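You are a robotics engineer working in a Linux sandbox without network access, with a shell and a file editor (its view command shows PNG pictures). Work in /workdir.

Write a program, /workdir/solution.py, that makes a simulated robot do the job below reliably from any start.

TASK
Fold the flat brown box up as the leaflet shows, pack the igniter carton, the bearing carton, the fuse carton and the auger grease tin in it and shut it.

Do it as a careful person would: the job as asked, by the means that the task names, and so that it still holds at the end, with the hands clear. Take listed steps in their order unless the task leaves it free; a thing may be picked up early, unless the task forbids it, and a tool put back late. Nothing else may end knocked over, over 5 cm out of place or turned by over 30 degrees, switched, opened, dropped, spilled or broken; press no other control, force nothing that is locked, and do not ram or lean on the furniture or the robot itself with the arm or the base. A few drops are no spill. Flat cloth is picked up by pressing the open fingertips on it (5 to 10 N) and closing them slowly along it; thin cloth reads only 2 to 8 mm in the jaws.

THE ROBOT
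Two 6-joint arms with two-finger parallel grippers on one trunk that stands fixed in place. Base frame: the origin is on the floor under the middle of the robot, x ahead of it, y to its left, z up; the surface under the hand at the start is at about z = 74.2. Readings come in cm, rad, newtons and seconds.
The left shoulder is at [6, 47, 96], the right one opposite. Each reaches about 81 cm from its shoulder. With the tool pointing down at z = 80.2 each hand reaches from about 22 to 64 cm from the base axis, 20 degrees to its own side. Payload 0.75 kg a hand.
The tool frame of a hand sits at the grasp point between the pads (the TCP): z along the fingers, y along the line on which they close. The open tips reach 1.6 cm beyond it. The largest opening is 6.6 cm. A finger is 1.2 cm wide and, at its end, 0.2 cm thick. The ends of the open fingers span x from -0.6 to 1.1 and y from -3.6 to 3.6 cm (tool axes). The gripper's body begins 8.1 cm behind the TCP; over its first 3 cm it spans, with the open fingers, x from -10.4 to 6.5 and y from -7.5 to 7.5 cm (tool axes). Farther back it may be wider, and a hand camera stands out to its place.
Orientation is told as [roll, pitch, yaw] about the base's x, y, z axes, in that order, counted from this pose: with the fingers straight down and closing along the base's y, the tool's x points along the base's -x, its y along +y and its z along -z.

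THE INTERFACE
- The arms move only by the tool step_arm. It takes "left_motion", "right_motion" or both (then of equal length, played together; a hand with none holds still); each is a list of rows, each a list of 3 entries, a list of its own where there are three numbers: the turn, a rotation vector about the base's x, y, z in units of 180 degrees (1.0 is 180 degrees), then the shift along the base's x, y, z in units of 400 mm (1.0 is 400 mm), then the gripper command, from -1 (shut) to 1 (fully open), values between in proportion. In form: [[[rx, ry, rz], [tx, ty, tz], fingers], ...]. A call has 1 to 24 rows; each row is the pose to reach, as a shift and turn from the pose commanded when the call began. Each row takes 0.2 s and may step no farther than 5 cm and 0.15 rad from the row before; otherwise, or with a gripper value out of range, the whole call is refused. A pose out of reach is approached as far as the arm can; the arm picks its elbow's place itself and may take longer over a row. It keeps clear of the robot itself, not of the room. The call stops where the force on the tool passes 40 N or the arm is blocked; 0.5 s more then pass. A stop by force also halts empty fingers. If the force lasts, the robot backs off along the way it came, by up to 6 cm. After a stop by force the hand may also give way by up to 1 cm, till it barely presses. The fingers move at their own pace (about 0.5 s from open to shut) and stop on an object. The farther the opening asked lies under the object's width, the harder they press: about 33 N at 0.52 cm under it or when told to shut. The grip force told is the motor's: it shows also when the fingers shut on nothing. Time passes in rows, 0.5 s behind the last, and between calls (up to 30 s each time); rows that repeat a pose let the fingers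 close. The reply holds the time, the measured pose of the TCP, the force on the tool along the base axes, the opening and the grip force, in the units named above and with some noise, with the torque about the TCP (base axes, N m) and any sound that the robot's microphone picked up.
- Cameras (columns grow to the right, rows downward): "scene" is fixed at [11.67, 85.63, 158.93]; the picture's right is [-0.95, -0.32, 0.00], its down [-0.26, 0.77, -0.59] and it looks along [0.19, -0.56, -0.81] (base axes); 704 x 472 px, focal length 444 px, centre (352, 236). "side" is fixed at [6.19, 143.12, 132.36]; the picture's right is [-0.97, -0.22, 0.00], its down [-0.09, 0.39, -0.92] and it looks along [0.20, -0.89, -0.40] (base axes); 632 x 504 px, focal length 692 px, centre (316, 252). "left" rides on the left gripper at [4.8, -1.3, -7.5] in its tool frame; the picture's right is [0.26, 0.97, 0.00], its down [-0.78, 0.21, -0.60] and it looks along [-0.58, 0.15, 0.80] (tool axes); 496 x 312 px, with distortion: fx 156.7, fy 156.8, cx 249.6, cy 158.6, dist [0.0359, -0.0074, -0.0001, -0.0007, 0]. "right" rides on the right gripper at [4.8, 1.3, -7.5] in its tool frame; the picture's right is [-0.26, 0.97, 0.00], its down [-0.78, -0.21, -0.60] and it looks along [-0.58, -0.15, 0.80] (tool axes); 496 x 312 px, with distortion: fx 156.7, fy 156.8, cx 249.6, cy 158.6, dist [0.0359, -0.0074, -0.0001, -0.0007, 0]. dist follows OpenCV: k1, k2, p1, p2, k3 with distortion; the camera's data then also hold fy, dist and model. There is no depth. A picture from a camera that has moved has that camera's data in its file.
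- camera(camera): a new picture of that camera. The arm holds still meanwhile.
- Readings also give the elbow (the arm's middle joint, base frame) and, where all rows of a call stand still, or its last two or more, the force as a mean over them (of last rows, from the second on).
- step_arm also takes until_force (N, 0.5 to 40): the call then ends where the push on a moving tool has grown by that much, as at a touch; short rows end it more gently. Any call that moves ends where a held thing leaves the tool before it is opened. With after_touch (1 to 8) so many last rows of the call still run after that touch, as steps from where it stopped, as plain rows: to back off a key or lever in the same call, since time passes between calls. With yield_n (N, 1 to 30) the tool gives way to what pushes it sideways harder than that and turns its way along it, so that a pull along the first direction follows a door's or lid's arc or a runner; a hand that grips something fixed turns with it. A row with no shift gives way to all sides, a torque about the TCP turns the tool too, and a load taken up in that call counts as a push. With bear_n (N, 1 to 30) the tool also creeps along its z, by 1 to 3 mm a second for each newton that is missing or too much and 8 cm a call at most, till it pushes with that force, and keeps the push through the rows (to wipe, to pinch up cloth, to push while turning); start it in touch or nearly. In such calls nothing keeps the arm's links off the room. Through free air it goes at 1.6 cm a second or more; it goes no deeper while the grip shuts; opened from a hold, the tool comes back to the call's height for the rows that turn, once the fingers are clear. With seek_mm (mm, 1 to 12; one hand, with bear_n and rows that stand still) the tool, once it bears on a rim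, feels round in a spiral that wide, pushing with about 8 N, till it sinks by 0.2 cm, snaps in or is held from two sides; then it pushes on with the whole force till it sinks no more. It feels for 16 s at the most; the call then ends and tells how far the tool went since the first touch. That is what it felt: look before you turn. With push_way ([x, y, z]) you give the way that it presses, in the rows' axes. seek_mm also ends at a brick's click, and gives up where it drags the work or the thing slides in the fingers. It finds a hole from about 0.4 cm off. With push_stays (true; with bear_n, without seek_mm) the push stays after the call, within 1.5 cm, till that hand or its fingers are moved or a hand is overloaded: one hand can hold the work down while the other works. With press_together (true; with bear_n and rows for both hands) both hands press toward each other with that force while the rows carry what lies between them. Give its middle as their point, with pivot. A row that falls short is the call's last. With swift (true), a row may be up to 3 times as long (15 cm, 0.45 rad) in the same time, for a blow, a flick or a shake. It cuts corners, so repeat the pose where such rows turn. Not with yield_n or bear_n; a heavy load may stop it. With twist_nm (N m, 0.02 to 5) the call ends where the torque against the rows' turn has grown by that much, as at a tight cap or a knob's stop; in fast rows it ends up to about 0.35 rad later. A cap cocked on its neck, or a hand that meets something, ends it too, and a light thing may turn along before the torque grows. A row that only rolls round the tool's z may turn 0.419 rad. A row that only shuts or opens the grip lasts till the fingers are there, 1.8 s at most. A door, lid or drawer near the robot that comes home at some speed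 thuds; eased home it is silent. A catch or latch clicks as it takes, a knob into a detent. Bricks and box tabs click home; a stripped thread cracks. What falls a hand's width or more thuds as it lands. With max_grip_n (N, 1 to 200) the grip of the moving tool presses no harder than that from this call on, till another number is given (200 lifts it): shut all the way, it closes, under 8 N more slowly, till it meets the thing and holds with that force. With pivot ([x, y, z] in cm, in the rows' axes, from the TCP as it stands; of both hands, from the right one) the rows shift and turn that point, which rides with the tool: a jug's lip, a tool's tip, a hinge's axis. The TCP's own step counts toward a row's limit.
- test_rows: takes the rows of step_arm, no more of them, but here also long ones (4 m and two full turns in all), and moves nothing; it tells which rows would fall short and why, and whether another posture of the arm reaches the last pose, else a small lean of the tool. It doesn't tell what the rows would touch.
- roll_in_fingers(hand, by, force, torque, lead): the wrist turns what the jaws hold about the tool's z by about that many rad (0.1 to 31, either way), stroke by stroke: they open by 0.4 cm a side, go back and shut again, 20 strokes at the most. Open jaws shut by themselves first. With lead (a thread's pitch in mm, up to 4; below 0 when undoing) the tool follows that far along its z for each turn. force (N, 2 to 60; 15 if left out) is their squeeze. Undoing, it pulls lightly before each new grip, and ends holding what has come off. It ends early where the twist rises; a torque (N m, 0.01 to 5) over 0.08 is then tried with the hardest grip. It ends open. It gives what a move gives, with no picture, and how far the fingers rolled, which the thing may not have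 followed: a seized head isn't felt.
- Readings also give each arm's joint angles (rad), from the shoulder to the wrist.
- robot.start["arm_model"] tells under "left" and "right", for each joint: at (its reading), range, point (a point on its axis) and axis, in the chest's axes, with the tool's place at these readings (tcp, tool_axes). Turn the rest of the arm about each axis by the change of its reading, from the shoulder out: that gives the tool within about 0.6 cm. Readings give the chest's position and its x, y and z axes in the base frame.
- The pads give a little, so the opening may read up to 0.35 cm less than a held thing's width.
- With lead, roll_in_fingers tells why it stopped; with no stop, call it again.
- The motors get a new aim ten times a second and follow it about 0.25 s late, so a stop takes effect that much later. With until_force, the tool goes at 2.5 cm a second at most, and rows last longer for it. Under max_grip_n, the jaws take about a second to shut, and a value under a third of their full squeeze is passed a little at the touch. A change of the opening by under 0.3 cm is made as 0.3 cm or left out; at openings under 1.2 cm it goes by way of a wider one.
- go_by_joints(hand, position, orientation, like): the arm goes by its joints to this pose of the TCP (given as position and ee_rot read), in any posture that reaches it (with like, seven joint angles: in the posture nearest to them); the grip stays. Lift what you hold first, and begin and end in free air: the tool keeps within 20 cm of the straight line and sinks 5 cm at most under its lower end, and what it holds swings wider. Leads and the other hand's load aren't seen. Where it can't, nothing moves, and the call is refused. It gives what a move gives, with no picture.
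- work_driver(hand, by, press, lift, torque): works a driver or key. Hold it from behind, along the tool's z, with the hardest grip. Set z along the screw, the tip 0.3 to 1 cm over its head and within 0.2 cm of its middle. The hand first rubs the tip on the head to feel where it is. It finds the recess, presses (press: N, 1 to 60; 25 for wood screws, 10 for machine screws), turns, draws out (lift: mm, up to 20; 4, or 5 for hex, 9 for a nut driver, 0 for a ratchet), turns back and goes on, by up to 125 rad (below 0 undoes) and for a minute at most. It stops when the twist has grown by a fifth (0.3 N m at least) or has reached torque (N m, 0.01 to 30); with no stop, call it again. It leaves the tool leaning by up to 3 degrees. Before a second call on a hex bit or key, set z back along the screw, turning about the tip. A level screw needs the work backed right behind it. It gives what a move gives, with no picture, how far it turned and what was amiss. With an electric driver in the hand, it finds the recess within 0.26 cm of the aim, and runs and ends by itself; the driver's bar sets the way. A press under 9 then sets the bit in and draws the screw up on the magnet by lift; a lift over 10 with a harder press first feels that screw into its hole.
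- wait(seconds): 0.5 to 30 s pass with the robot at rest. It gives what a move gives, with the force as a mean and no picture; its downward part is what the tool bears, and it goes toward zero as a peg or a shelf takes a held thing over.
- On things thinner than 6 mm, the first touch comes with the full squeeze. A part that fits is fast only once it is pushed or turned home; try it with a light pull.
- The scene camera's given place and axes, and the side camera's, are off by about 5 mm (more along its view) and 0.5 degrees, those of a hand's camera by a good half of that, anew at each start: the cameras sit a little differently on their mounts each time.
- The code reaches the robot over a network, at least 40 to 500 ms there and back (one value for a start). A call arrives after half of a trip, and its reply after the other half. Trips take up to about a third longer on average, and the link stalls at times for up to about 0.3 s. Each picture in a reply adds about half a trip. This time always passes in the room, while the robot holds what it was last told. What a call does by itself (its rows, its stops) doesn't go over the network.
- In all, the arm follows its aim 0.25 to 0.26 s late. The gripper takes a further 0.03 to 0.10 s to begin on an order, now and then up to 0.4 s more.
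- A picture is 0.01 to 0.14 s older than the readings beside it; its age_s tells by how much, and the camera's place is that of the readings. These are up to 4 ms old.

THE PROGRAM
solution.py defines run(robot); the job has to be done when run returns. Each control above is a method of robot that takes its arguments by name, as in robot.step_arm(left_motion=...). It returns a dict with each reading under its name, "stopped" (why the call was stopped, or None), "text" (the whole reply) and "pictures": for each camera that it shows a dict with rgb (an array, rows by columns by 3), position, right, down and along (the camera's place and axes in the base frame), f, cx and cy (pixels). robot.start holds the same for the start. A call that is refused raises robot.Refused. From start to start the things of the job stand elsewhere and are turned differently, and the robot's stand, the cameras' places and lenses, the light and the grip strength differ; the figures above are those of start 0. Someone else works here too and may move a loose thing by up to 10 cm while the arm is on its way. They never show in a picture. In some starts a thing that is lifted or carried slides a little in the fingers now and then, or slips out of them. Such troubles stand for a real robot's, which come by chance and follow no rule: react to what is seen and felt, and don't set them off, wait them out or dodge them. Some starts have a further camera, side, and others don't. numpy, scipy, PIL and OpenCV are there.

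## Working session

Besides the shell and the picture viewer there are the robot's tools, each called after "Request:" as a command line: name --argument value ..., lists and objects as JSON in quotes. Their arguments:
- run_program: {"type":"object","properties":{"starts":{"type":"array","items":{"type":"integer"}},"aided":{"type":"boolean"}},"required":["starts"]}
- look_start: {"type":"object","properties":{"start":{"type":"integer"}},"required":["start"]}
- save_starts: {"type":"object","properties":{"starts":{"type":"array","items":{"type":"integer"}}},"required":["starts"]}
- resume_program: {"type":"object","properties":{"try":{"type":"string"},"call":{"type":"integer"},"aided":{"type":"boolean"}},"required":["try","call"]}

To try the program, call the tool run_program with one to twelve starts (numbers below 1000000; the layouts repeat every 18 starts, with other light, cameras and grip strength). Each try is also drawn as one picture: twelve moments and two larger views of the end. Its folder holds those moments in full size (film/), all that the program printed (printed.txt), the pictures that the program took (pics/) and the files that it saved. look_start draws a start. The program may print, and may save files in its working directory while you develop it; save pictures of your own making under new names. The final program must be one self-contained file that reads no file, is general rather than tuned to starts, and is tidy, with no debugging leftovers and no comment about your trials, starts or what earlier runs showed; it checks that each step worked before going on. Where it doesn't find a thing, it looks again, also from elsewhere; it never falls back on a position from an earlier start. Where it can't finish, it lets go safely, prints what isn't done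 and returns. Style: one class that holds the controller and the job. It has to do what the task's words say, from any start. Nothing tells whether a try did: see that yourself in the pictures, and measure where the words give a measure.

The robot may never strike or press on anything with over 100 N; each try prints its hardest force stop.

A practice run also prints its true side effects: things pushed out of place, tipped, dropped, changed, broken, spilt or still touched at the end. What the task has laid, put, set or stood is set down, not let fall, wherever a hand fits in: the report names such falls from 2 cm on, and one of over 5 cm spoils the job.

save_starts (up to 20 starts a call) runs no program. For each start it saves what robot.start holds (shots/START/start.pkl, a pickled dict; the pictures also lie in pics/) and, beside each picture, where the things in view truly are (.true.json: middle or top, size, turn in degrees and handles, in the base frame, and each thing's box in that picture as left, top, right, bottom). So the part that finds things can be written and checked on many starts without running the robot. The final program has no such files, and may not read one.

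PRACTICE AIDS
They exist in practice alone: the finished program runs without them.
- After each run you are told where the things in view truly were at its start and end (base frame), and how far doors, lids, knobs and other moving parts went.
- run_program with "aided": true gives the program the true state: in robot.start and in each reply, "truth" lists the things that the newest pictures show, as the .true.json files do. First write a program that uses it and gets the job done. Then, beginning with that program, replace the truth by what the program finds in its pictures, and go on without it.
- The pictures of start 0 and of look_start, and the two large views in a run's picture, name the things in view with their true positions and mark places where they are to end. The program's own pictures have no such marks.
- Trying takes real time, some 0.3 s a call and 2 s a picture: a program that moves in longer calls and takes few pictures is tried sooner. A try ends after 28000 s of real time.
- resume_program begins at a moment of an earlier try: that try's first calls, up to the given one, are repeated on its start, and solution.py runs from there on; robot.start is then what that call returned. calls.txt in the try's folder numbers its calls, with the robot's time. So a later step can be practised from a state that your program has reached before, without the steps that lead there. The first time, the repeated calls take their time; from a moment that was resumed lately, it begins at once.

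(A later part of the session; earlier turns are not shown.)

```bash
cd /workdir && ls && cat core.py
```

```text
__pycache__
cal0.py
cal1.py
core.py
ctl.py
dev.py
dry.py
exp.py
fits.pkl
geo.py
job.py
lib.py
mont.py
pics
plot.py
runs
shots
solution.py
start0
summ.py
sysid.py
t.py
vis0.py
import re
from types import SimpleNamespace

import cv2
import numpy as np

HANDS = ('left', 'right')
X, Y, Z = np.eye(3)
JOINTS = [0, 1, 3, 4, 5, 6]
STIFFNESS = np.array([180., 280, 280, 60, 110, 20])
OPEN = 6.6


def vec(*a):
    return np.array(a, float)


def unit(v):
    return np.asarray(v, float) / np.linalg.norm(v)


def turn(rotvec):
    return cv2.Rodrigues(np.asarray(rotvec, float))[0]


def rotvec(R):
    return cv2.Rodrigues(R)[0].ravel()


def rot(axis, degrees):
    return turn(unit(axis) * np.radians(degrees))


def cs(degrees):
    return np.cos(np.radians(degrees)), np.sin(np.radians(degrees))


def tool(yaw, lean_y=0, lean_x=0):
    """Fingers down and turned by yaw, then swung to point toward +y, then toward +x."""
    return rot(Y, -lean_x) @ rot(X, lean_y) @ rot(Z, yaw) @ np.diag([-1., 1, -1])


class Core:
    carrying = False
    def __init__(self, robot):
        self.robot = robot
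        self.reply = robot.start
        self.arms = {h: self.new_arm(h) for h in HANDS}
        self.origin, self.axes = vec(35, 10, 74.2), np.eye(3)

    def log(self, *a):
        pass

    # ---------------------------------------------------------------- arm model
    def new_arm(self, hand):
        model = self.robot.start['arm_model'][hand]
        chest = np.array(self.robot.start['chest position'])
        u, _, vt = np.linalg.svd(np.array(model['tool_axes']).T)
        arm = SimpleNamespace(
            hand=hand, zero=np.array(model['at'])[JOINTS], limits=np.array(model['range'])[JOINTS],
            points=np.array(model['point'])[JOINTS] + chest, axes=np.array([unit(model['axis'][j]) for j in JOINTS]),
            tcp=np.array(model['tcp']) + chest, tool=u @ vt, offset=np.zeros(6), shift=np.zeros(3),
            slack=np.zeros(6), bias=np.zeros(6), push=np.zeros(3), touch=np.zeros(3), grip=OPEN,
            doubt=np.diag(np.r_[[.5] * 3, [.02] * 3, np.radians([.15, .5, .4, .2, .2, .2])] ** 2))
        self.read(arm)
        p, R = self.forward(arm, arm.q)[:2]
        arm.aim, arm.goal = (p + Z, R), arm.q
        return arm

    def read(self, arm):
        arm.q = np.array(self.reply[arm.hand + '_joint angles'])[JOINTS]
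        arm.force = np.array(self.reply[arm.hand + '_ft_force'])
        arm.width = self.reply[arm.hand + '_grip_width']

    def forward(self, arm, q):
        """Tool position, tool axes and Jacobian at these joint angles."""
        R, t, axes, points = np.eye(3), np.zeros(3), [], []
        for axis, point, angle in zip(arm.axes, arm.points, q - arm.zero):
            axes.append(R @ axis)
            points.append(R @ point + t)
            Q = turn(axis * angle)
            t, R = t + R @ (point - Q @ point), R @ Q
        p = R @ arm.tcp + t
        return p, R @ arm.tool, np.vstack([np.cross(axes, p - np.array(points)).T, np.array(axes).T])

    def inverse(self, arm, p, R, q):
        """Joint angles near q for a tool pose, and what is left of the error in cm."""
        weight = vec(1, 1, 1, 20, 20, 20)
        for _ in range(80):
            P, Q, J = self.forward(arm, q)
            error = weight * np.r_[p - P, rotvec(R @ Q.T)]
            if np.abs(error).max() < 2e-3:
                break
            J = J * weight[:, None]
            step = np.linalg.solve(J.T @ J + 0.05 * np.eye(6), J.T @ error)
            q = q + step * min(1, 0.3 / np.abs(step).max())
        return q, np.abs(error).max()

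    def true_pose(self, arm, q=None):
        p, R, _ = self.forward(arm, (arm.q if q is None else q) + arm.offset)
        return p + arm.shift, R

    def joints_for(self, arm, p, R, near=None):
        """Motor angles that put the real tool at a pose, or None where that is out of reach."""
        if near is None:
            wrist = p - 20 * R[:, 2] - arm.points[1]
            seed = vec(np.arctan2(wrist[1], wrist[0]) * np.sign(arm.axes[0, 2]), 0.5, 1.2, 0, 1.4, 0)
            twist = self.forward(arm, seed)[1].T @ R
            seed[5] = np.arctan2(twist[1, 0], twist[0, 0]) * np.sign(arm.axes[5] @ arm.tool[:, 2])
        else:
            seed = near + arm.offset
        q, error = self.inverse(arm, p - arm.shift, R, seed)
        q = q - arm.offset
        if near is None:
            q[5] = (q[5] + np.pi) % (2 * np.pi) - np.pi
        inside = np.all((q > arm.limits[:, 0] + 0.03) & (q < arm.limits[:, 1] - 0.03))
        self.last_q = q
        return q if inside and error < 0.05 and q[2] > 0.3 and q[4] > 0.12 else None

    def lag(self, arm, q):
        """How far the motors' aim has to lead the joints, for gravity and friction."""
        p, R, _ = self.forward(arm, q)
        out = [np.hypot(*(p - back * R[:, 2] - arm.points[1])[:2]) for back in (20, 11)]
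        load = 2.75 * np.sin(q[1] + 0.197) + 0.043 * out[0] + 0.093 * out[1]
        friction = vec(.15, .13 * load, .48, .18, .22, .17)
        return arm.bias + np.radians(vec(0, -.15 * load, -.3, 0, .1, 0) + arm.slack * friction)

    def learn(self, arm, moved):
        """Kalman update of the commanded pose and the joints' sag from a stop in free air."""
        aimed = self.inverse(arm, *arm.aim, arm.q)[0]
        _, R, J = self.forward(arm, aimed)
        J[3:] = R.T @ J[3:]
        H = np.hstack([-np.linalg.inv(J), np.eye(6)])
        noise = np.radians([.1, .25, .25, .2, .2, .2]) * np.where(moved, 1, [2, 6, 3, 2, 2, 2])
        P = arm.doubt + np.diag(np.r_[[.02] * 3, [.0005] * 3, np.radians([.05, .15, .15, .1, .1, .1])] ** 2)
        gain = P @ H.T @ np.linalg.inv(H @ P @ H.T + np.diag(noise ** 2))
        change = gain @ (aimed - arm.q - self.lag(arm, arm.q))
        arm.doubt = (np.eye(12) - gain @ H) @ P
        arm.aim = (arm.aim[0] + change[:3], arm.aim[1] @ turn(change[3:6]))
        arm.bias = arm.bias + change[6:]

    # ---------------------------------------------------------------- moving
    def spot(self, point, R, side=None, width=0., grip=None, push=(0, 0, 0)):
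        """A waypoint in the box's frame: the lowest corner of a fingertip at point.

        side names the finger by the direction in which it lies; push is the force it shall exert."""
        y = 0 if side is None else np.sign(R[:, 1] @ side) * width / 2
        touch = vec(-0.6 * np.clip(R[2, 0] * 10, -1, 1), y, 1.6)
        R = self.axes @ R
        return SimpleNamespace(p=self.origin + self.axes @ vec(*point) - R @ touch, R=R, touch=touch, grip=grip,
                               push=self.axes @ vec(*push), q=None)

    def here(self, hand, shift=(0, 0, 0), grip=None):
        """A waypoint at the hand's present goal, shifted along the base axes, with no push."""
        arm = self.arms[hand]
        p, R = self.true_pose(arm, arm.goal)
        return SimpleNamespace(p=p + shift, R=R, touch=arm.touch, grip=grip, push=np.zeros(3), q=None)

    def plan(self, ways, step, swing):
        """Joint angles, grip, push and contact point of each hand for each row."""
        rows = {h: [] for h in ways}
        state = {h: (self.arms[h].goal, self.arms[h].grip, self.arms[h].push, self.arms[h].touch) for h in ways}
        for i in range(max(map(len, ways.values()))):
            ends = {h: way[min(i, len(way) - 1)] for h, way in ways.items()}
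            starts = {h: self.true_pose(self.arms[h], state[h][0]) for h in ways}
            count = 1
            for h, end in ends.items():
                angle = np.linalg.norm(rotvec(end.R @ starts[h][1].T))
                if end.q is not None:
                    angle = max(angle, np.abs(end.q - state[h][0]).max())
                count = max(count, int(max(np.linalg.norm(end.p - starts[h][0]) / step, angle / swing)) + 1)
            for h, end in ends.items():
                (q0, grip, push, touch), (p, R) = state[h], starts[h]
                q, w = q0, rotvec(end.R @ R.T)
                for f in np.arange(1, count + 1) / count:
                    if end.q is not None:
                        q = q0 + f * (end.q - q0)
                    else:
                        Q = turn(w * f) @ R
                        tip = (1 - f) * (p + R @ end.touch) + f * (end.p + end.R @ end.touch)
                        q = self.joints_for(self.arms[h], tip - Q @ end.touch, Q, q)
                    if q is None:
                        raise RuntimeError(f'the {h} hand cannot reach {end.p.round(1)} {np.degrees(self.last_q).round()}')
                    rows[h].append((q, grip if end.grip is None else end.grip, push + f * (end.push - push), end.touch))
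                state[h] = rows[h][-1]
        return rows

    def aim_for(self, arm, q, grip, push, touch):
        arm.slack = np.clip(arm.slack + (q - arm.goal) / 0.002, -1, 1)
        arm.goal, arm.grip, arm.push, arm.touch = q, grip, push, touch
        _, R, J = self.forward(arm, q + arm.offset)
        torque = J.T @ np.r_[push, np.cross(R @ touch, push)] / 100
        return self.forward(arm, q + self.lag(arm, q) + torque / STIFFNESS)[:2] + (grip,)

    def move(self, left=None, right=None, step=3., swing=0.12, dwell=1, free=(), **options):
        """Play waypoints on one or both hands. Hands named in free end in free air. False where stopped."""
        ways = {h: w if isinstance(w, list) else [w] for h, w in zip(HANDS, (left, right)) if w is not None}
        plan = self.plan(ways, step, swing)
        arms = [self.arms[h] for h in ways]
        before = [arm.q for arm in arms]
        aims = [[self.aim_for(arm, *row) for row in plan[arm.hand] + plan[arm.hand][-1:] * dwell] for arm in arms]
        if not self.play([dict(zip(ways, row)) for row in zip(*aims)], options):
            for arm in self.arms.values():
                if arm.hand in ways or self.reply['stopped']:
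                    arm.aim, arm.goal, arm.push = self.forward(arm, arm.q)[:2], arm.q, np.zeros(3)
                    arm.doubt[:6, :6] += np.diag([1.] * 3 + [.001] * 3)
            return False
        for arm, q in zip(arms, before):
            arm.error = self.true_pose(arm)[0] - self.true_pose(arm, arm.goal)[0]
            if arm.hand in free:
                self.learn(arm, (np.abs(arm.slack) > 0.99) & ((arm.q - q) * arm.slack > 0.004))
                arm.goal = arm.q
        return True

    def play(self, aims, options):
        """Send aims to the motors. Card that merely shifts between the jaws doesn't end the motion."""
        while aims:
            rows, last = [], {h: self.arms[h].aim for h in aims[0]}
            for i, row in enumerate(aims):
                gaps = {h: (row[h][0] - p, rotvec(row[h][1] @ R.T)) for h, (p, R, *_) in last.items()}
                count = 1 + int(max(max(np.linalg.norm(d) / 4.9, np.linalg.norm(w) / 0.147) for d, w in gaps.values()))
                rows += [(i + int(f == 1), {h: (last[h][0] + f * d, turn(f * w) @ last[h][1], row[h][2])
                                            for h, (d, w) in gaps.items()}) for f in np.arange(1, count + 1) / count]
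                last = row
            rows = rows[:24]
            motions = {}
            for h in last:
                p0, R0 = self.arms[h].aim
                motions[h + '_motion'] = [[(rotvec(R @ R0.T) / np.pi).tolist(), ((p - p0) / 40).tolist(),
                                           float(np.clip(grip / 3.3 - 1, -1, 1))] for p, R, grip in (r[h] for _, r in rows)]
            self.call('step_arm', **motions, **options)
            slipped = re.search(r'stopped in row (\d+).*held thing left', self.reply['text'])
            if slipped and not self.carrying:
                idle = {h: (*arm.aim, arm.grip) for h, arm in self.arms.items()}
                aims = [{**idle, **row} for row in aims[max(0, rows[int(slipped[1]) - 1][0] - 1):]]
                for arm in self.arms.values():
                    arm.aim = self.forward(arm, arm.q)[:2]
                    arm.doubt[:6, :6] += np.diag([.05] * 3 + [.0001] * 3)
            elif self.reply['stopped'] or 'out of reach' in self.reply['text']:
                return False
            else:
                for h, (p, R, _) in rows[-1][1].items():
                    self.arms[h].aim = (p, R)
                aims = aims[rows[-1][0]:]
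        return True

    def call(self, name, **arguments):
        self.reply = getattr(self.robot, name)(**arguments)
        if 'left_joint angles' in self.reply:
            for arm in self.arms.values():
                self.read(arm)
        return self.reply

    def raised(self, way, rise, grip=None):
        return SimpleNamespace(**{**vars(way), 'p': way.p + rise * Z, 'push': np.zeros(3), 'grip': grip, 'q': None})

    def travel(self, left=None, right=None, height=9., **options):
        """Rise till the fingertips are height over the table, swing over and sink to the waypoints."""
        ways = {}
        for hand, way in zip(HANDS, (left, right)):
            if way is not None:
                now, level = self.here(hand), self.origin[2] + height + 1.6
                over = self.raised(way, max(0, level - way.p[2]), way.grip)
                over.q = self.joints_for(self.arms[hand], over.p, over.R)
                if over.q is None:
                    raise RuntimeError(f'the {hand} hand cannot reach {over.p.round(1)} {np.degrees(self.last_q).round()}')
                ways[hand] = [self.raised(now, max(0, level - now.p[2])), over, way]
        return self.move(**ways, step=4, free=list(ways), **options)

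    def approach(self, left=None, right=None, gaps=(4, 1.5, 0.5), height=9., **options):
        """Come to just over the waypoints, in stages that each correct the aim."""
        ways = {h: w for h, w in zip(HANDS, (left, right)) if w is not None}
        done = self.travel(**{h: self.raised(w, gaps[0], w.grip) for h, w in ways.items()}, height=height, **options)
        for gap in gaps[1:]:
            done = done and self.move(**{h: self.raised(w, gap) for h, w in ways.items()}, free=list(ways))
        return done
```

```bash
cd /workdir && cat dev.py && cat dry.py && cat solution.py
```

```text
import pickle,time,traceback
from core import *
np.set_printoptions(precision=2,suppress=True,linewidth=200)
CAL4={'left':([-1.26,-0.71,0.93,1.8,-1.01,-4.62],[-0.49,-0.13,-0.09]),'right':([1.64,0.18,0.12,-4.77,-0.06,2.65],[-0.02,0.3,-0.37])}
class DevMix:
    strict=True
    def dev(s,resume=None):
        s.out=open('log.txt','w'); s.n=0; s.seen={}; s.shown={}; s.t0=time.time()
        if resume:
            s.__dict__.update(pickle.load(open('/workdir/runs/%s/state_%d.pkl'%resume,'rb')))
        s.note(s.reply); return s
    def save(s,tag=''):
        pickle.dump({k:v for k,v in s.__dict__.items() if k not in('robot','out','reply','t0','shown')},open('state_%d.pkl'%s.n,'wb')); s.log('== saved',s.n,tag,'clock',s.reply.get('clock'),'real',round(time.time()-s.t0))
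    def log(s,*a): print(*a,file=s.out,flush=True)
    def note(s,r):
        for t in r.get('truth',[]): s.seen[t['name'].replace('flat brown box ','').replace('flat brown box','box')]=t
    def call(s,name,**k):
        r=super().call(name,**k); s.n+=1; s.note(r)
        extra=[l for l in r['text'].split('\n') if l and not l.startswith(("stops so","left_",'right_','chest','clock','left joints','right joints','picture','camera'))]
        print(s.n,name,r['text'],sorted(k for k in r if not k.startswith(('left_','right_'))),file=open('texts.txt','a'))
        if extra and name!='camera': s.log('   >>',s.n,' | '.join(extra)[:200])
        if s.strict and (r['stopped'] and 'held thing' not in r['text'] or 'out of reach' in r['text']): raise RuntimeError('stopped')
        return r
    def ang(s,n): return s.seen.get(n,{}).get('now',0)
    def changes(s):
        o=[]
        for n,t in sorted(s.seen.items()):
            if 'now' in t:
                k=''.join(w[0] for w in n.split()).upper(); v=round(t['now'])
                if s.shown.get(k,0)!=v: o.append(f'{k}={v}'); s.shown[k]=v
        t=s.seen.get('box')
        if t:
            v=(*t['centre'],t['yaw'],t['tilt']); p=s.shown.get('box')
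            if p is None or np.abs(np.subtract(v,p)).max()>0.25: o.append('box=%g,%g,%g/%g/%g'%v); s.shown['box']=v
        return ' '.join(o)
    def show(s,h,tag=''):
        a=s.arms[h]; p,R=s.true_pose(a); t=s.axes.T@(p+R@a.touch-s.origin)
        s.log(f"#{s.n} {tag} {h[0]} tip={t.round(1)} e={np.round(s.axes.T@getattr(a,'error',0*t),1)} F={(s.axes.T@a.force).round(0)} w={a.width}",s.changes())
    def sync(s):
        T={t['name'].replace('flat brown box ','').replace('flat brown box','box'):t for t in s.reply['truth']}
        if 'box' not in T: s.call('camera',camera='scene'); s.call('camera',camera='side'); T=s.seen
        s.origin=vec(*T['box']['centre'][:2],74.2); yaw=T['box']['yaw']
        for n,f in(('front wall',lambda a:np.arctan2(-a[1],-a[0])),('back wall',lambda a:np.arctan2(a[1],a[0]))):
            if n in T:
                y=np.degrees(f(T[n]['axis']))
                if abs(y-yaw)<1: yaw=(y+yaw)/2
                break
        s.axes=rot(Z,yaw)
    def cal4(s):
        for h,(o,sh) in CAL4.items(): s.arms[h].offset=np.radians(o); s.arms[h].shift=vec(*sh)
    def stages(s,*fs):
        try:
            for f in fs:
                s.log('--',getattr(f,'__name__','')); f(); s.save()
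        except Exception: s.log(traceback.format_exc(limit=-4)); s.show('left'); s.show('right')
"""Dry run of solution.py on a purely kinematic stand-in: catches reach and Python errors."""
import sys,pickle,os,copy
sys.path.insert(0,'/workdir')
import dev
from dev import *
class Fake:
    class Refused(Exception): pass
    def __init__(f,n):
        f.start=pickle.load(open(f'/workdir/shots/{n}/start.pkl','rb')); f.start.setdefault('truth',[]); f.job=None; f.t=0; f.cmd={}
        import json,glob
        T={}
        for p in sorted(glob.glob(f'/workdir/shots/{n}/pics/*.true.json')):
            j=json.load(open(p)); j=j if isinstance(j,list) else j.get('things',j)
            for t in j: T[t['name']]=t
        f.start['truth']=list(T.values()); f.minq={}
    def rep(f):
        r=dict(f.start); r['pictures']={}; r['text']=''; r['stopped']=None; r['clock']=round(f.t,1); r['truth']=[]
        for h,a in f.job.arms.items():
            q=np.zeros(7); q[JOINTS]=a.goal; r[h+'_joint angles']=q.tolist(); r[h+'_grip_width']=max(a.grip,0.) if a.grip>0 or not f.hold else f.hold
        return r
    hold=0
    def step_arm(f,**k):
        f.t+=.5+.2*max(len(v) for n,v in k.items() if n.endswith('motion')); f.hold=4.5 if k.get('max_grip_n',200)<100 else 0
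        return f.rep()
    def wait(f,seconds): f.t+=seconds; return f.rep()
    def camera(f,camera): 
        r=f.rep(); r['pictures']={camera:f.start['pictures'].get(camera)}; return r
    def test_rows(f,**k): return f.rep()
f=Fake(int(sys.argv[1]) if len(sys.argv)>1 else 4)
od=DevMix.dev
def d(s,resume=None):
    f.job=s; s.dry=True; od(s,resume); s.out=sys.stdout; s.lim={}
    if resume: s.reply=f.rep()
    return s
DevMix.dev=d; DevMix.save=lambda s,tag='':print('== ok, clock',round(f.t),{h:'j2<%d j3>%d j5>%d |j4|<%d |j6|<%d'%tuple(v) for h,v in s.lim.items()},s.lim.clear() or '')
DevMix.sync=lambda s:None; DevMix.show=lambda s,*a:None; Core.learn=lambda *a:None
oa=DevMix.ang; DevMix.ang=lambda s,n:oa(s,n) if abs(oa(s,n))>3 else getattr(s,"expect",23)
of=Core.aim_for
def af(s,arm,q,*a):
    d=np.degrees(q); v=s.lim.get(arm.hand,[-99,999,999,0,0]); s.lim[arm.hand]=[max(v[0],d[1]),min(v[1],d[2]),min(v[2],d[4]),max(v[3],abs(d[3])),max(v[4],abs(d[5]))]
    return of(s,arm,q,*a)
Core.aim_for=af
os.makedirs('/tmp/dry',exist_ok=True); os.chdir('/tmp/dry')
import solution; solution.run(f)
import sys; sys.path.insert(0,'/workdir')
from job import *
def run(robot):
    s=Job(robot).dev(('052_start4',291))
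    s.call('wait',seconds=.5)
    s.stages(s.shut1,s.shut2,s.shut3)
```

```bash
cd /workdir && cat job.py
```

```text
from dev import *
class Job(DevMix,Core):
    def tip(s,h):
        p,R=s.true_pose(s.arms[h]); return p+R@s.arms[h].touch
    def drag(s,x,y,yaw,v=(8,-8),tol=.6):
        def hands(push,z=.3): return dict(left=s.spot((0,v[0],z),tool(-90,-25),grip=0,push=(0,0,-push)),right=s.spot((0,v[1],z),tool(90,25),grip=0,push=(0,0,-push)))
        for k in range(3):
            d=vec(x,y,74.2)-s.origin; da=yaw-np.degrees(rotvec(s.axes)[2])
            if np.linalg.norm(d)<tol and abs(da)<tol*4: break
            s.approach(**hands(0),gaps=(3,.7),height=9 if k==0 else 3); s.move(**hands(6))
            s.origin=s.origin+1.15*d+unit(d)*.4; s.axes=rot(Z,1.4*da)@s.axes
            s.move(**hands(6),step=3); s.move(**hands(0,4)); s.sync(); s.show('left','drag')
    def start_side(s,m):
        n='right side' if m>0 else 'left side'; inward=vec(-m,0,0); lean=25 if m>0 else 28
        def pa(t,w,z=.3,grip=None,P=0): return s.spot((m*9,5.5,z),tool(90,0,m*t),inward,w,grip,(0,0,-P))
        def pb(t,w,z=.3,grip=None,P=0): return s.spot((m*9,-6,z),tool(90,lean,m*t),inward,w,grip,(0,0,-P))
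        for tr in range(3):
            s.approach(left=pa(-2.5,OPEN,grip=OPEN),right=pb(-1.5,OPEN,1.5,grip=OPEN))
            s.move(left=pa(-2.5,OPEN,P=20)); s.move(left=pa(-2.5,6.05,grip=0,P=20),max_grip_n=9,dwell=5); w=s.arms['left'].width
            s.move(left=pa(5,w,P=20),swing=0.05); s.show('left','lift')
            if s.ang(n)>4:
                s.move(right=pb(-1.5,OPEN,P=20)); s.move(right=pb(-1.5,5.9,grip=0,P=20),max_grip_n=14,dwell=5); w=s.arms['right'].width
                s.move(left=pa(5,OPEN,grip=OPEN,P=20),dwell=2); s.show('right','A open'); w=s.arms['right'].width
                if s.ang(n)>4: break
            s.move(left=pa(0,OPEN,3),right=pb(0,OPEN,3)); s.sync()
        else: raise RuntimeError('no lift')
        s.move(left=[pa(0,OPEN,.5),pa(0,OPEN,8),s.spot((0,14,10),tool(90))])
        s.move(right=pb(42,w,P=20),swing=0.06); s.show('right','45')
        s.move(right=pb(42,OPEN,grip=OPEN,P=8),dwell=2); s.move(right=[pb(0,OPEN,.5),pb(0,OPEN,8)]); s.sync(); s.show('right','rel')
    def sweep_side(s,m,top=170):
        n='right side' if m>0 else 'left side'; out=vec(m,0,0)
        def hold(P): return s.spot((0,5,.3),tool(-90,-35,0),grip=0,push=(0,0,-P))
        def at(x,z,F=(0,0,0)): return s.spot((m*x,-4.5,z),tool(90,28,m*np.interp(x,[10,15],[0,4])),out,OPEN,OPEN,F)
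        def push(a,F=0):
            c,si=cs(a); r=np.interp(a,[80,120],[4.93,4.0]); drop=np.interp(a,[80,120],[1.6,0])
            return at(10.15+r*c+.15*si,max(0,.15+r*si-.15*c-drop),(-m*F*(si if a>90 else 1),0,F*min(c,0)))
        a=s.ang(n); c,si=cs(a)
        first=at(10.15+4.93*c+1.2,max(0,4.93*si-1.8))
        s.approach(left=hold(0),right=first,max_grip_n=200); s.move(left=hold(20),right=first); s.sync()
        s.move(right=[first,push(a,6)],step=.5); s.show('right','edge')
        a0=a
        for a in list(range(45,top,25))+[top]:
            s.move(right=[push(x,6) for x in np.linspace(a0,a,5)],step=.7); s.show('right',a); a0=a
        s.call('wait',seconds=3)
        s.move(right=[push(top),push(top-30),push(120),at(13,7)]); s.show('right','rel')
        s.move(left=s.here('left',(0,0,3))); s.sync()
    def holder(s,hand,P,v=None,flip=False):
        e=1 if hand=='left' else -1
        return s.spot((0,4*e if v is None else v,.3),tool(90*e if flip else -90*e,-32*e),grip=0,push=(0,0,-P))
    def ears(s,e,top=162):
        hand,other=('right','left') if e<0 else ('left','right')
        if e<0: s.approach(**{other:s.holder(other,0)},gaps=(3,.7),max_grip_n=200); s.move(**{other:s.holder(other,15)}); s.sync()
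        for m in (1,-1):
            side=('right' if m>0 else 'left'); n=side+(' front' if e<0 else ' back')+' ear'
            def at(a,finger,w,gap=0,z=.8,F=0,r=4.3):
                c,si=cs(a); d,nrm=vec(-m*si,e*c,0),vec(m*c,e*si,0)
                p=vec(m*10.2,e*8.8,z)+r*d+(.55*abs(si)+.15+gap)*nrm+e*.55*Y
                w=w if w is not None else 10.3-m*p[0]+np.interp(a,[100,140],[1.4,0])
                return s.spot(p,tool(-90*e,-24*e),finger*m*X,w,w,-F*nrm)
            a=s.ang(n)
            s.approach(**{hand:at(a,1,4,1.)},gaps=(5.5,1.5,0),height=7)
            s.move(**{hand:[at(x,1,4,F=4) for x in np.linspace(a,80,8)]+[at(80,1,w,F=4) for w in (2.6,1.3,0)]+[at(80,-1,w,F=4) for w in (1.4,2.8,4.2,5.6)]},step=1.5); s.show(hand,80); a=80
            for a1 in (125,top):
                s.move(**{hand:[at(x,-1,None,F=3*(x<130)) for x in np.linspace(a,a1,5)]},step=1.5); s.show(hand,a1); a=a1
            s.move(**{hand:[at(x,-1,None) for x in (150,135,120,100)]+[at(80,-1,5.6,1),at(80,-1,5.6,1,7)]},step=1.5); s.sync(); s.show(hand,'rel')
    def front_lift(s,top=75):
        def wall(grip,tilt=0,P=0,width=0):
            w=s.spot((10.35,-1,2.8+36.4*np.tan(np.radians(tilt))),tool(90,-25-tilt),grip=grip,push=(0,0,-P)); return w
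        def at(a,F=0,gap=0):
            c,si=cs(a); L=np.interp(a,[12,60],[35,20]); drop=2.0
            return s.spot((5.5,-9.15-10.4*c+drop*cs(L+3)[1]-gap,.15+10.4*si-drop*cs(L+3)[0]),tool(0,L),-Y,5,5,F*vec(0,si,c))
        s.move(left=s.here('left',(0,0,3)))
        s.approach(left=wall(3.5),right=at(10,gap=3.5),gaps=(4,0)); s.move(left=wall(0),max_grip_n=25,dwell=4); s.show('left','grip')
        s.move(left=wall(0,3.5)); s.show('left','tilt'); s.log(s.seen['inner wall']['centre'])
        s.move(right=at(10),step=1); s.show('right','under')
        s.move(left=wall(0,0,12)); s.show('left','down'); a=10
        for a1 in (30,50,top):
            s.move(right=[at(x,4) for x in np.linspace(a,a1,4)[1:]],step=2); s.show('right',a1); a=a1
        s.move(right=[at(x) for x in (60,45,30)]+[at(25,gap=4)],step=2); s.show('right','rel')
        s.move(left=[wall(3),wall(3)],dwell=2); s.move(left=s.here('left',(0,0,5))); s.sync()
        s.approach(left=s.holder('left',0,3,True),gaps=(3,.7),max_grip_n=200,height=7); s.move(left=s.holder('left',20,3,True)); s.sync(); s.show('left','hold')
    def front_roll(s):
        def low(a,gap=0):
            c,si=cs(a); return s.spot((0,-9.15-10*c-.3-gap,.15+10*si-1.8),tool(0,28),Y,1.5,1.5,(0,4*(gap==0),0))
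        def at(t,grip=None):
            c,si=cs(t); c2,s2=cs(min(t*.7,90)); L=np.interp(t,[90,115,135,160],[28,24,13,0]); r=np.interp(t,[90,125],[3.6,4.1])
            v,z=-9.15+.68*s2+r*si-.15*c,5.05+.68*c2+r*c+.15*si
            w=np.interp(t,[0,40,70],[1.5,.8,.1])+(v+9.3)/cs(L)[0]
            F=np.interp(t,[0,30,110,140,170,180],[3,5,7,10,10,4])
            return s.spot((0,v,z),tool(0,L),Y,w,w if grip is None else grip,F*vec(0,c,-si) if t<90 else -F*Z)
        a=s.ang('front wall')+(s.ang('wall top')+s.ang('inner wall'))/2
        assert a>20
        s.move(right=[s.here('right',(0,-2,0)),low(a,3)],free=['right'])
        s.move(right=[low(x) for x in np.linspace(a,85,6)]+[at(0)],step=1.5); s.show('right',0); t=0
        for t1 in (90,130,150,160,170,180):
            s.move(right=[at(x) for x in np.arange(t+10,t1+1,10)],step=1); s.show('right',t1); t=t1
        s.move(right=at(180,0),dwell=3); s.show('right','squeeze'); s.call('camera',camera='right'); s.call('camera',camera='left')
        s.move(right=s.here('right',grip=3),dwell=2); s.show('right','open')
        s.move(right=s.here('right',(0,0,7))); s.show('right','up'); s.call('camera',camera='right')
    def front(s,grip,P=0,tilt=0,z=1):
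        c,si=cs(tilt)
        return s.spot((0,-9.3+.5*c-z*si,.5*si+z*c),tool(0,1+tilt),grip=grip,push=(0,0,-P))
    def carry(s,x,y,yaw):
        s.approach(right=s.front(3,z=2.5),gaps=(4,0),height=7,max_grip_n=200); s.move(right=s.front(0,z=2.5),dwell=3)
        s.origin=vec(x,y,74.2); s.axes=rot(Z,yaw); s.move(right=s.front(0,z=2.5),step=2); s.move(right=s.front(3,z=2.5),dwell=2); s.move(right=s.front(3,z=7)); s.sync(); s.show('right','carried')
    def floor(s,P): return s.spot((0,-2,.3),tool(0,20),grip=0,push=(0,0,-P))
    def hold_floor(s):
        s.approach(right=s.floor(0),gaps=(3,.7),height=7,max_grip_n=200); s.move(right=s.floor(20)); s.sync(); s.show('right','hold')
    def lid_frame(s,b=None,l=None):
        b=s.ang('back wall') if b is None else b; l=s.ang('lid') if l is None else l
        return vec(0,9.15,.15)+4.94*vec(0,*cs(b)),vec(0,*cs(b+l)),vec(0,*cs(b+l+90))
    def raise_lid(s):
        def at(b,l,gap=0,drop=2.5):
            o,d,n=s.lid_frame(b,l); e=o+21.3*d; L=np.interp(b+l,[10,60,120],[35,25,15])
            return s.spot(e+vec(0,gap-drop*cs(L+3)[1],-drop*cs(L+3)[0]),tool(0,-L),Y,OPEN,OPEN)
        s.move(right=s.here('right',(0,0,7)))
        s.approach(right=s.front(3),left=at(4,4,5),gaps=(5.5,2,0),height=7); s.move(right=s.front(0),dwell=3)
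        for t in (10,16):
            s.move(right=s.front(0,6,t)); s.show('right',t); s.call('camera',camera='scene'); s.log([t['name'][15:] for t in s.reply['truth']])
        s.move(left=at(4,4),step=1); s.show('left','under')
        s.move(right=s.front(0,6)); s.move(right=s.front(3),dwell=2); s.show('right','down'); s.move(right=s.front(3,z=7)); s.sync(); s.hold_floor()
        a=4
        for a1 in (20,35,50,65):
            s.move(left=[at(x,x*.8) for x in np.linspace(a,a1,4)[1:]],step=2); s.call('camera',camera='scene'); s.show('left',a1); a=a1
    def lid_release(s):
        def at(b,l,gap=0,drop=2.5):
            o,d,n=s.lid_frame(b,l); e=o+21.3*d; L=np.interp(b+l,[10,60,120],[35,25,15])
            return s.spot(e+vec(0,gap-drop*cs(L+3)[1],-drop*cs(L+3)[0]),tool(0,-L),Y,OPEN,OPEN)
        s.move(left=[at(b,l) for b,l in((85,15),(70,12),(55,10),(42,8))]+[at(42,8,2),at(42,8,2,-4)],step=2); s.call('wait',seconds=3); s.call('camera',camera='scene'); s.show('left','rel')
    def grasp(s,point,z,y,grip=None):
        z=unit(z); y=unit(y-z*(y@z)); R=s.axes@np.column_stack([np.cross(y,z),y,z]); touch=vec(0,0,1.6)
        return SimpleNamespace(p=s.origin+s.axes@point-R@touch,R=R,touch=touch,grip=grip,push=np.zeros(3),q=None)
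    def wing(s,m,top=118,beta=22):
        s.look(); o,d,n=s.lid_frame()
        def at(a,grip=None,back=0):
            c,si=cs(a); w=m*X*c+n*si; z=-cs(beta)[0]*d-cs(beta)[1]*w
            return s.grasp(o+m*9.67*X+13*d+1.9*w-back*z,z,-(n*c-m*X*si),grip)
        s.travel(left=at(0,OPEN,6),height=22); s.move(left=at(0,OPEN,0),free=['left']); s.move(left=at(0,.45),dwell=3); s.show('left','pinch'); a=0
        for a1 in (top,):
            s.move(left=[at(x) for x in np.linspace(a,a1,9)[1:]]); s.show('left',a1); a=a1
        s.move(left=[at(x) for x in np.linspace(a,65,6)[1:]]); s.move(left=at(65,3),dwell=2); s.move(left=at(65,3,10)); s.call('camera',camera='scene'); s.show('left','rel')
    def flap(s,top=120):
        s.look()
        b0,l0=s.ang('back wall'),s.ang('lid')
        def at(a,grip=None,back=0):
            f=np.interp(a,[50,top],[1,.6]); o,d,n=s.lid_frame(b0*f,l0*f)
            c,si=cs(a); w=d*c+n*si
            return s.grasp(o+17.31*d+(1.7+back)*w,-w,-(n*c-d*si),grip)
        s.travel(left=at(0,OPEN,6),height=24); s.move(left=at(0,OPEN,0),free=['left']); s.move(left=at(0,0),dwell=3); s.show('left','pinch'); a=0
        for a1 in (45,90,top):
            s.move(left=[at(x) for x in np.linspace(a,a1,4)[1:]]); s.show('left',a1); a=a1
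        s.move(left=[at(x) for x in np.linspace(a,65,6)[1:]]); s.move(left=at(65,3),dwell=2); s.move(left=at(65,3,6)); s.call('camera',camera='scene'); s.show('left','rel')
    def rim(s,P,dv=0,z=5.25,u=0,L=32): return s.spot((u,-8.55+dv,z),tool(0,L),grip=0,push=(0,0,-P))
    def pose(s,point,R,y=0,grip=None,push=(0,0,0)):
        R=s.axes@R; touch=vec(0,y,1.6)
        return SimpleNamespace(p=s.origin+s.axes@vec(*point)-R@touch,R=R,touch=touch,grip=grip,push=s.axes@vec(*push),q=None)
    def crush(s,m,last=1.0):
        o,d,n=s.lid_frame(); out=m*X
        def at(a,slack=0,back=0,grip=None):
            c,si=cs(a); B=(9.67+3.2*c+np.interp(a,[60,120,160],[.5,.5,0]))*out+(3.2*si+np.interp(a,[60,120],[-.2,.3]))*n
            A=6.7*out-np.interp(a,[60,150],[.6,.15])*n; y=unit(B-A); A=A-slack*y*.8; B=B+slack*y*.2
            return s.grasp(o+(13.3+back)*d+(A+B)/2,-d,-y,min(OPEN,np.linalg.norm(B-A)) if grip is None else grip)
        s.move(left=at(62,1.2,11),free=['left']); s.move(left=at(62,1.2),free=['left']); s.show('left','in'); a=62
        for a1 in (90,120,160):
            s.move(left=[at(x) for x in np.linspace(a,a1,5)[1:]],step=1); s.show('left',a1); a=a1
        s.move(left=at(165,grip=last),dwell=3); s.show('left','end')
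        s.move(left=[at(x) for x in (150,135,120,105,90)]+[at(80,1.5)]); s.move(left=at(80,1.5,11)); s.call('camera',camera='scene'); s.show('left','rel')
    def pusher(s,b,l,back=0,P=0):
        o,d,n=s.lid_frame(b,l); R=tool(-90,-np.interp(b+l,[45,120,170],[55,50,35]))
        return s.pose(o+np.interp(b+l,[100,150],[15,11])*d-(.6+back)*n,R,0,0,P*n)
    def close1(s):
        s.look(); b,l=s.ang('back wall'),s.ang('lid')
        s.move(right=s.here('right',(0,0,7))); first=s.pusher(b,l,1); first.p=first.p+8*s.axes@Y
        s.approach(right=s.rim(0,L=35),left=first,gaps=(2,.5),height=16); s.move(right=s.rim(15,L=35)); s.show('right','rim')
        s.move(left=[s.pusher(*x) for x in ((b,l),(35,10),(50,12),(70,12),(88,14),(90,25),(90,32))],step=2); s.call('camera',camera='scene'); s.show('left',32)
    def close2(s):
        for l in (42,55):
            s.move(left=s.pusher(90,l,P=2),step=1); s.allcams(); s.show('left',l)
        s.move(right=[s.rim(0,L=35),s.rim(0,-6,9,L=35),s.rim(0,-12,9,L=35)])
        for l in (65,72,80,86,90):
            s.move(left=s.pusher(90,l,P=3),step=1); s.allcams(); s.show('left',l)
        s.move(left=s.pusher(90,90,-.6,P=12),step=1,dwell=4); s.allcams(); s.show('left','press')
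    def close3(s):
        s.move(left=s.pusher(90,90,2),step=.5); s.allcams(); s.show('left','up')
        s.move(left=s.here('left',(0,5,12))); s.call('wait',seconds=5); s.allcams(); s.show('left','clear')
    def look(s):
        need={'back wall','lid','box'}
        for cam in ('scene','side','left','right'):
            r=s.call('camera',camera=cam); need-={t['name'].replace('flat brown box ','').replace('flat brown box','box') for t in r['truth']}
            if not need: break
        if need: s.log('stale',need)
        s.origin=vec(*s.seen['box']['centre'][:2],74.2); s.axes=rot(Z,s.seen['box']['yaw'])
    def squeeze(s,m):
        s.look(); o,d,n=s.lid_frame(); out=m*X
        def at(r,h,gap,roll=0,back=0):
            c,si=cs(roll*abs(m)); y=n*c+out*si
            p=(13.3+back)*d+(9.67+r)*out+1.15*(c*out-si*n) if m else (17.31+r+back)*d
            return s.grasp(o+p+h*n-gap/2*y,-d,-y,gap)
        s.move(left=at(3,2.55,4.6,0,9),free=['left']); s.move(left=at(3,2.55,4.6),free=['left']); s.show('left','in')
        path=[(-.9,2.8,4.6,0),(-1.1,2.9,4.4,28),(-2.3,2.1,2.5,12),(-3,1,1.15,0),(-3.1,.15,0,0)]
        for p in path:
            s.move(left=at(*p),step=.5,dwell=1 if p[2] else 4); s.call('camera',camera='scene'); s.show('left',p)
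        s.call('camera',camera='left')
        s.move(left=[at(*p) for p in path[-2::-1]]+[at(1.5,2.8,4.6)],step=1); s.move(left=at(1.5,2.8,4.6,0,9)); s.call('camera',camera='scene'); s.show('left','rel')
    def allcams(s):
        for cam in ('scene','side','left','right'): s.call('camera',camera=cam)
    def squeeze_flap(s):
        s.look(); o,d,n=s.lid_frame(); end=o+17.31*d; o=vec(0,14.09,.15)
        k=(end-o)@d; t=k-np.sqrt(k*k-(end-o)@(end-o)+17.31**2); end=end-t*d; d0,n0=d,n; d=unit(end-o); n=np.cross(X,d); s.log('seat',t,end)
        def at(r,h,gap,pitch=0):
            c,si=cs(pitch); y=n*c+d*si
            return s.grasp(end+r*d+h*n-gap/2*y,-d*c+n*si,-y,gap)
        s.move(left=at(t+4.5,7,5,-55),free=['left']); s.move(left=at(t+4,2.1+(t+3)*d0@n,5,-55),free=['left']); s.show('left','in')
        path=[(1.5,2.2,5,-55),(-.2,2.7,5,-55),(-.9,2.8,4.8,-20),(-1.1,2.8,4.,20),(-2.2,2.1,2.5,12),(-2.9,1,1.15,0),(-3,.15,0,0)]
        for p in path:
            s.move(left=at(*p),step=.5,dwell=1 if p[2] else 4); s.allcams(); s.show('left',p)
        s.move(left=[at(*p) for p in path[-2:2:-1]]+[at(0,3,5)],step=1); s.move(left=at(8,2.8,5)); s.allcams(); s.show('left','rel')
    def pusher(s,b,l,back=0,P=0):
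        o,d,n=s.lid_frame(b,l); R=tool(-90,-np.interp(b+l,[45,120,170],[55,50,50]))
        return s.pose(o+np.interp(b+l,[90,140],[14,8])*d-(.6+back)*n,R,0,0,P*n)
    def corner(s,l,a,slack=0,back=0,ra=2.6,rb=2.7,P=0):
        o,d,n=s.lid_frame(90,l); end=o+17.31*d; c,si=cs(a)
        A=end-ra*d-.15*n; B=end+rb*(c*d+si*n)+.15*(si*d-c*n); y=unit(A-B); B=B-slack*y; z=np.cross(y,X)
        w=s.grasp((A+B)/2-back*z,z,y,np.linalg.norm(A-B)); w.push=s.axes@(P*n); return w
    def shut1(s):
        s.look(); b,l=s.ang('back wall'),s.ang('lid')
        s.move(right=s.here('right',(0,0,7))); first=s.pusher(b,l,1); first.p=first.p+8*s.axes@Y
        s.approach(right=s.rim(0,L=42),left=first,gaps=(2,.5),height=16); s.move(right=s.rim(15,L=42)); s.show('right','rim')
        s.move(left=[s.pusher(*x) for x in ((b,l),(35,10),(50,12),(70,12),(88,14),(90,25),(90,32),(90,42),(90,52))],step=2); s.allcams(); s.show('left',52)
        s.move(right=[s.rim(0,L=42),s.rim(0,-6,8,L=42),s.rim(0,-9,12,L=42)],free=['right'])
        s.move(left=[s.pusher(90,l,P=2) for l in (60,66)],step=1); s.allcams(); s.look(); s.show('left',66)
    def shut2(s):
        s.move(right=[s.corner(66,55,1.5,7),s.corner(66,55,1.5,3)],free=['right']); s.move(right=s.corner(70,55,1.3),step=1); s.allcams(); s.show('right','over')
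        def stop(gap,z): return s.pose((0,9.3+.6+gap,z),tool(-90,-30),0,OPEN)
        s.move(left=[s.pusher(90,66,2),stop(2.5,8),stop(1.5,3)],free=['left']); s.move(left=stop(-.1,3),step=.5); s.allcams(); s.show('left','stop')
        s.move(right=[s.corner(70,55)]+[s.corner(70,a) for a in (70,85,97,107)],step=.6); s.allcams(); s.show('right','bent')
        s.move(right=s.corner(79,107),step=.5); s.allcams(); s.show('right','in')
    def shut3(s):
        s.move(right=[s.corner(79.5,85),s.corner(80,55,1),s.corner(86,55,1.3)],step=.6); s.allcams(); s.show('right','down')
        s.move(right=s.corner(93,55,1.3,P=8),step=.5,dwell=4); s.allcams(); s.show('right','home')
        s.move(right=s.here('right',(0,-2,8)),left=s.here('left',(0,4,8)),step=1); s.allcams(); s.show('right','clear')
        for i in range(2): s.call('wait',seconds=30); s.allcams(); s.show('right','later')
```

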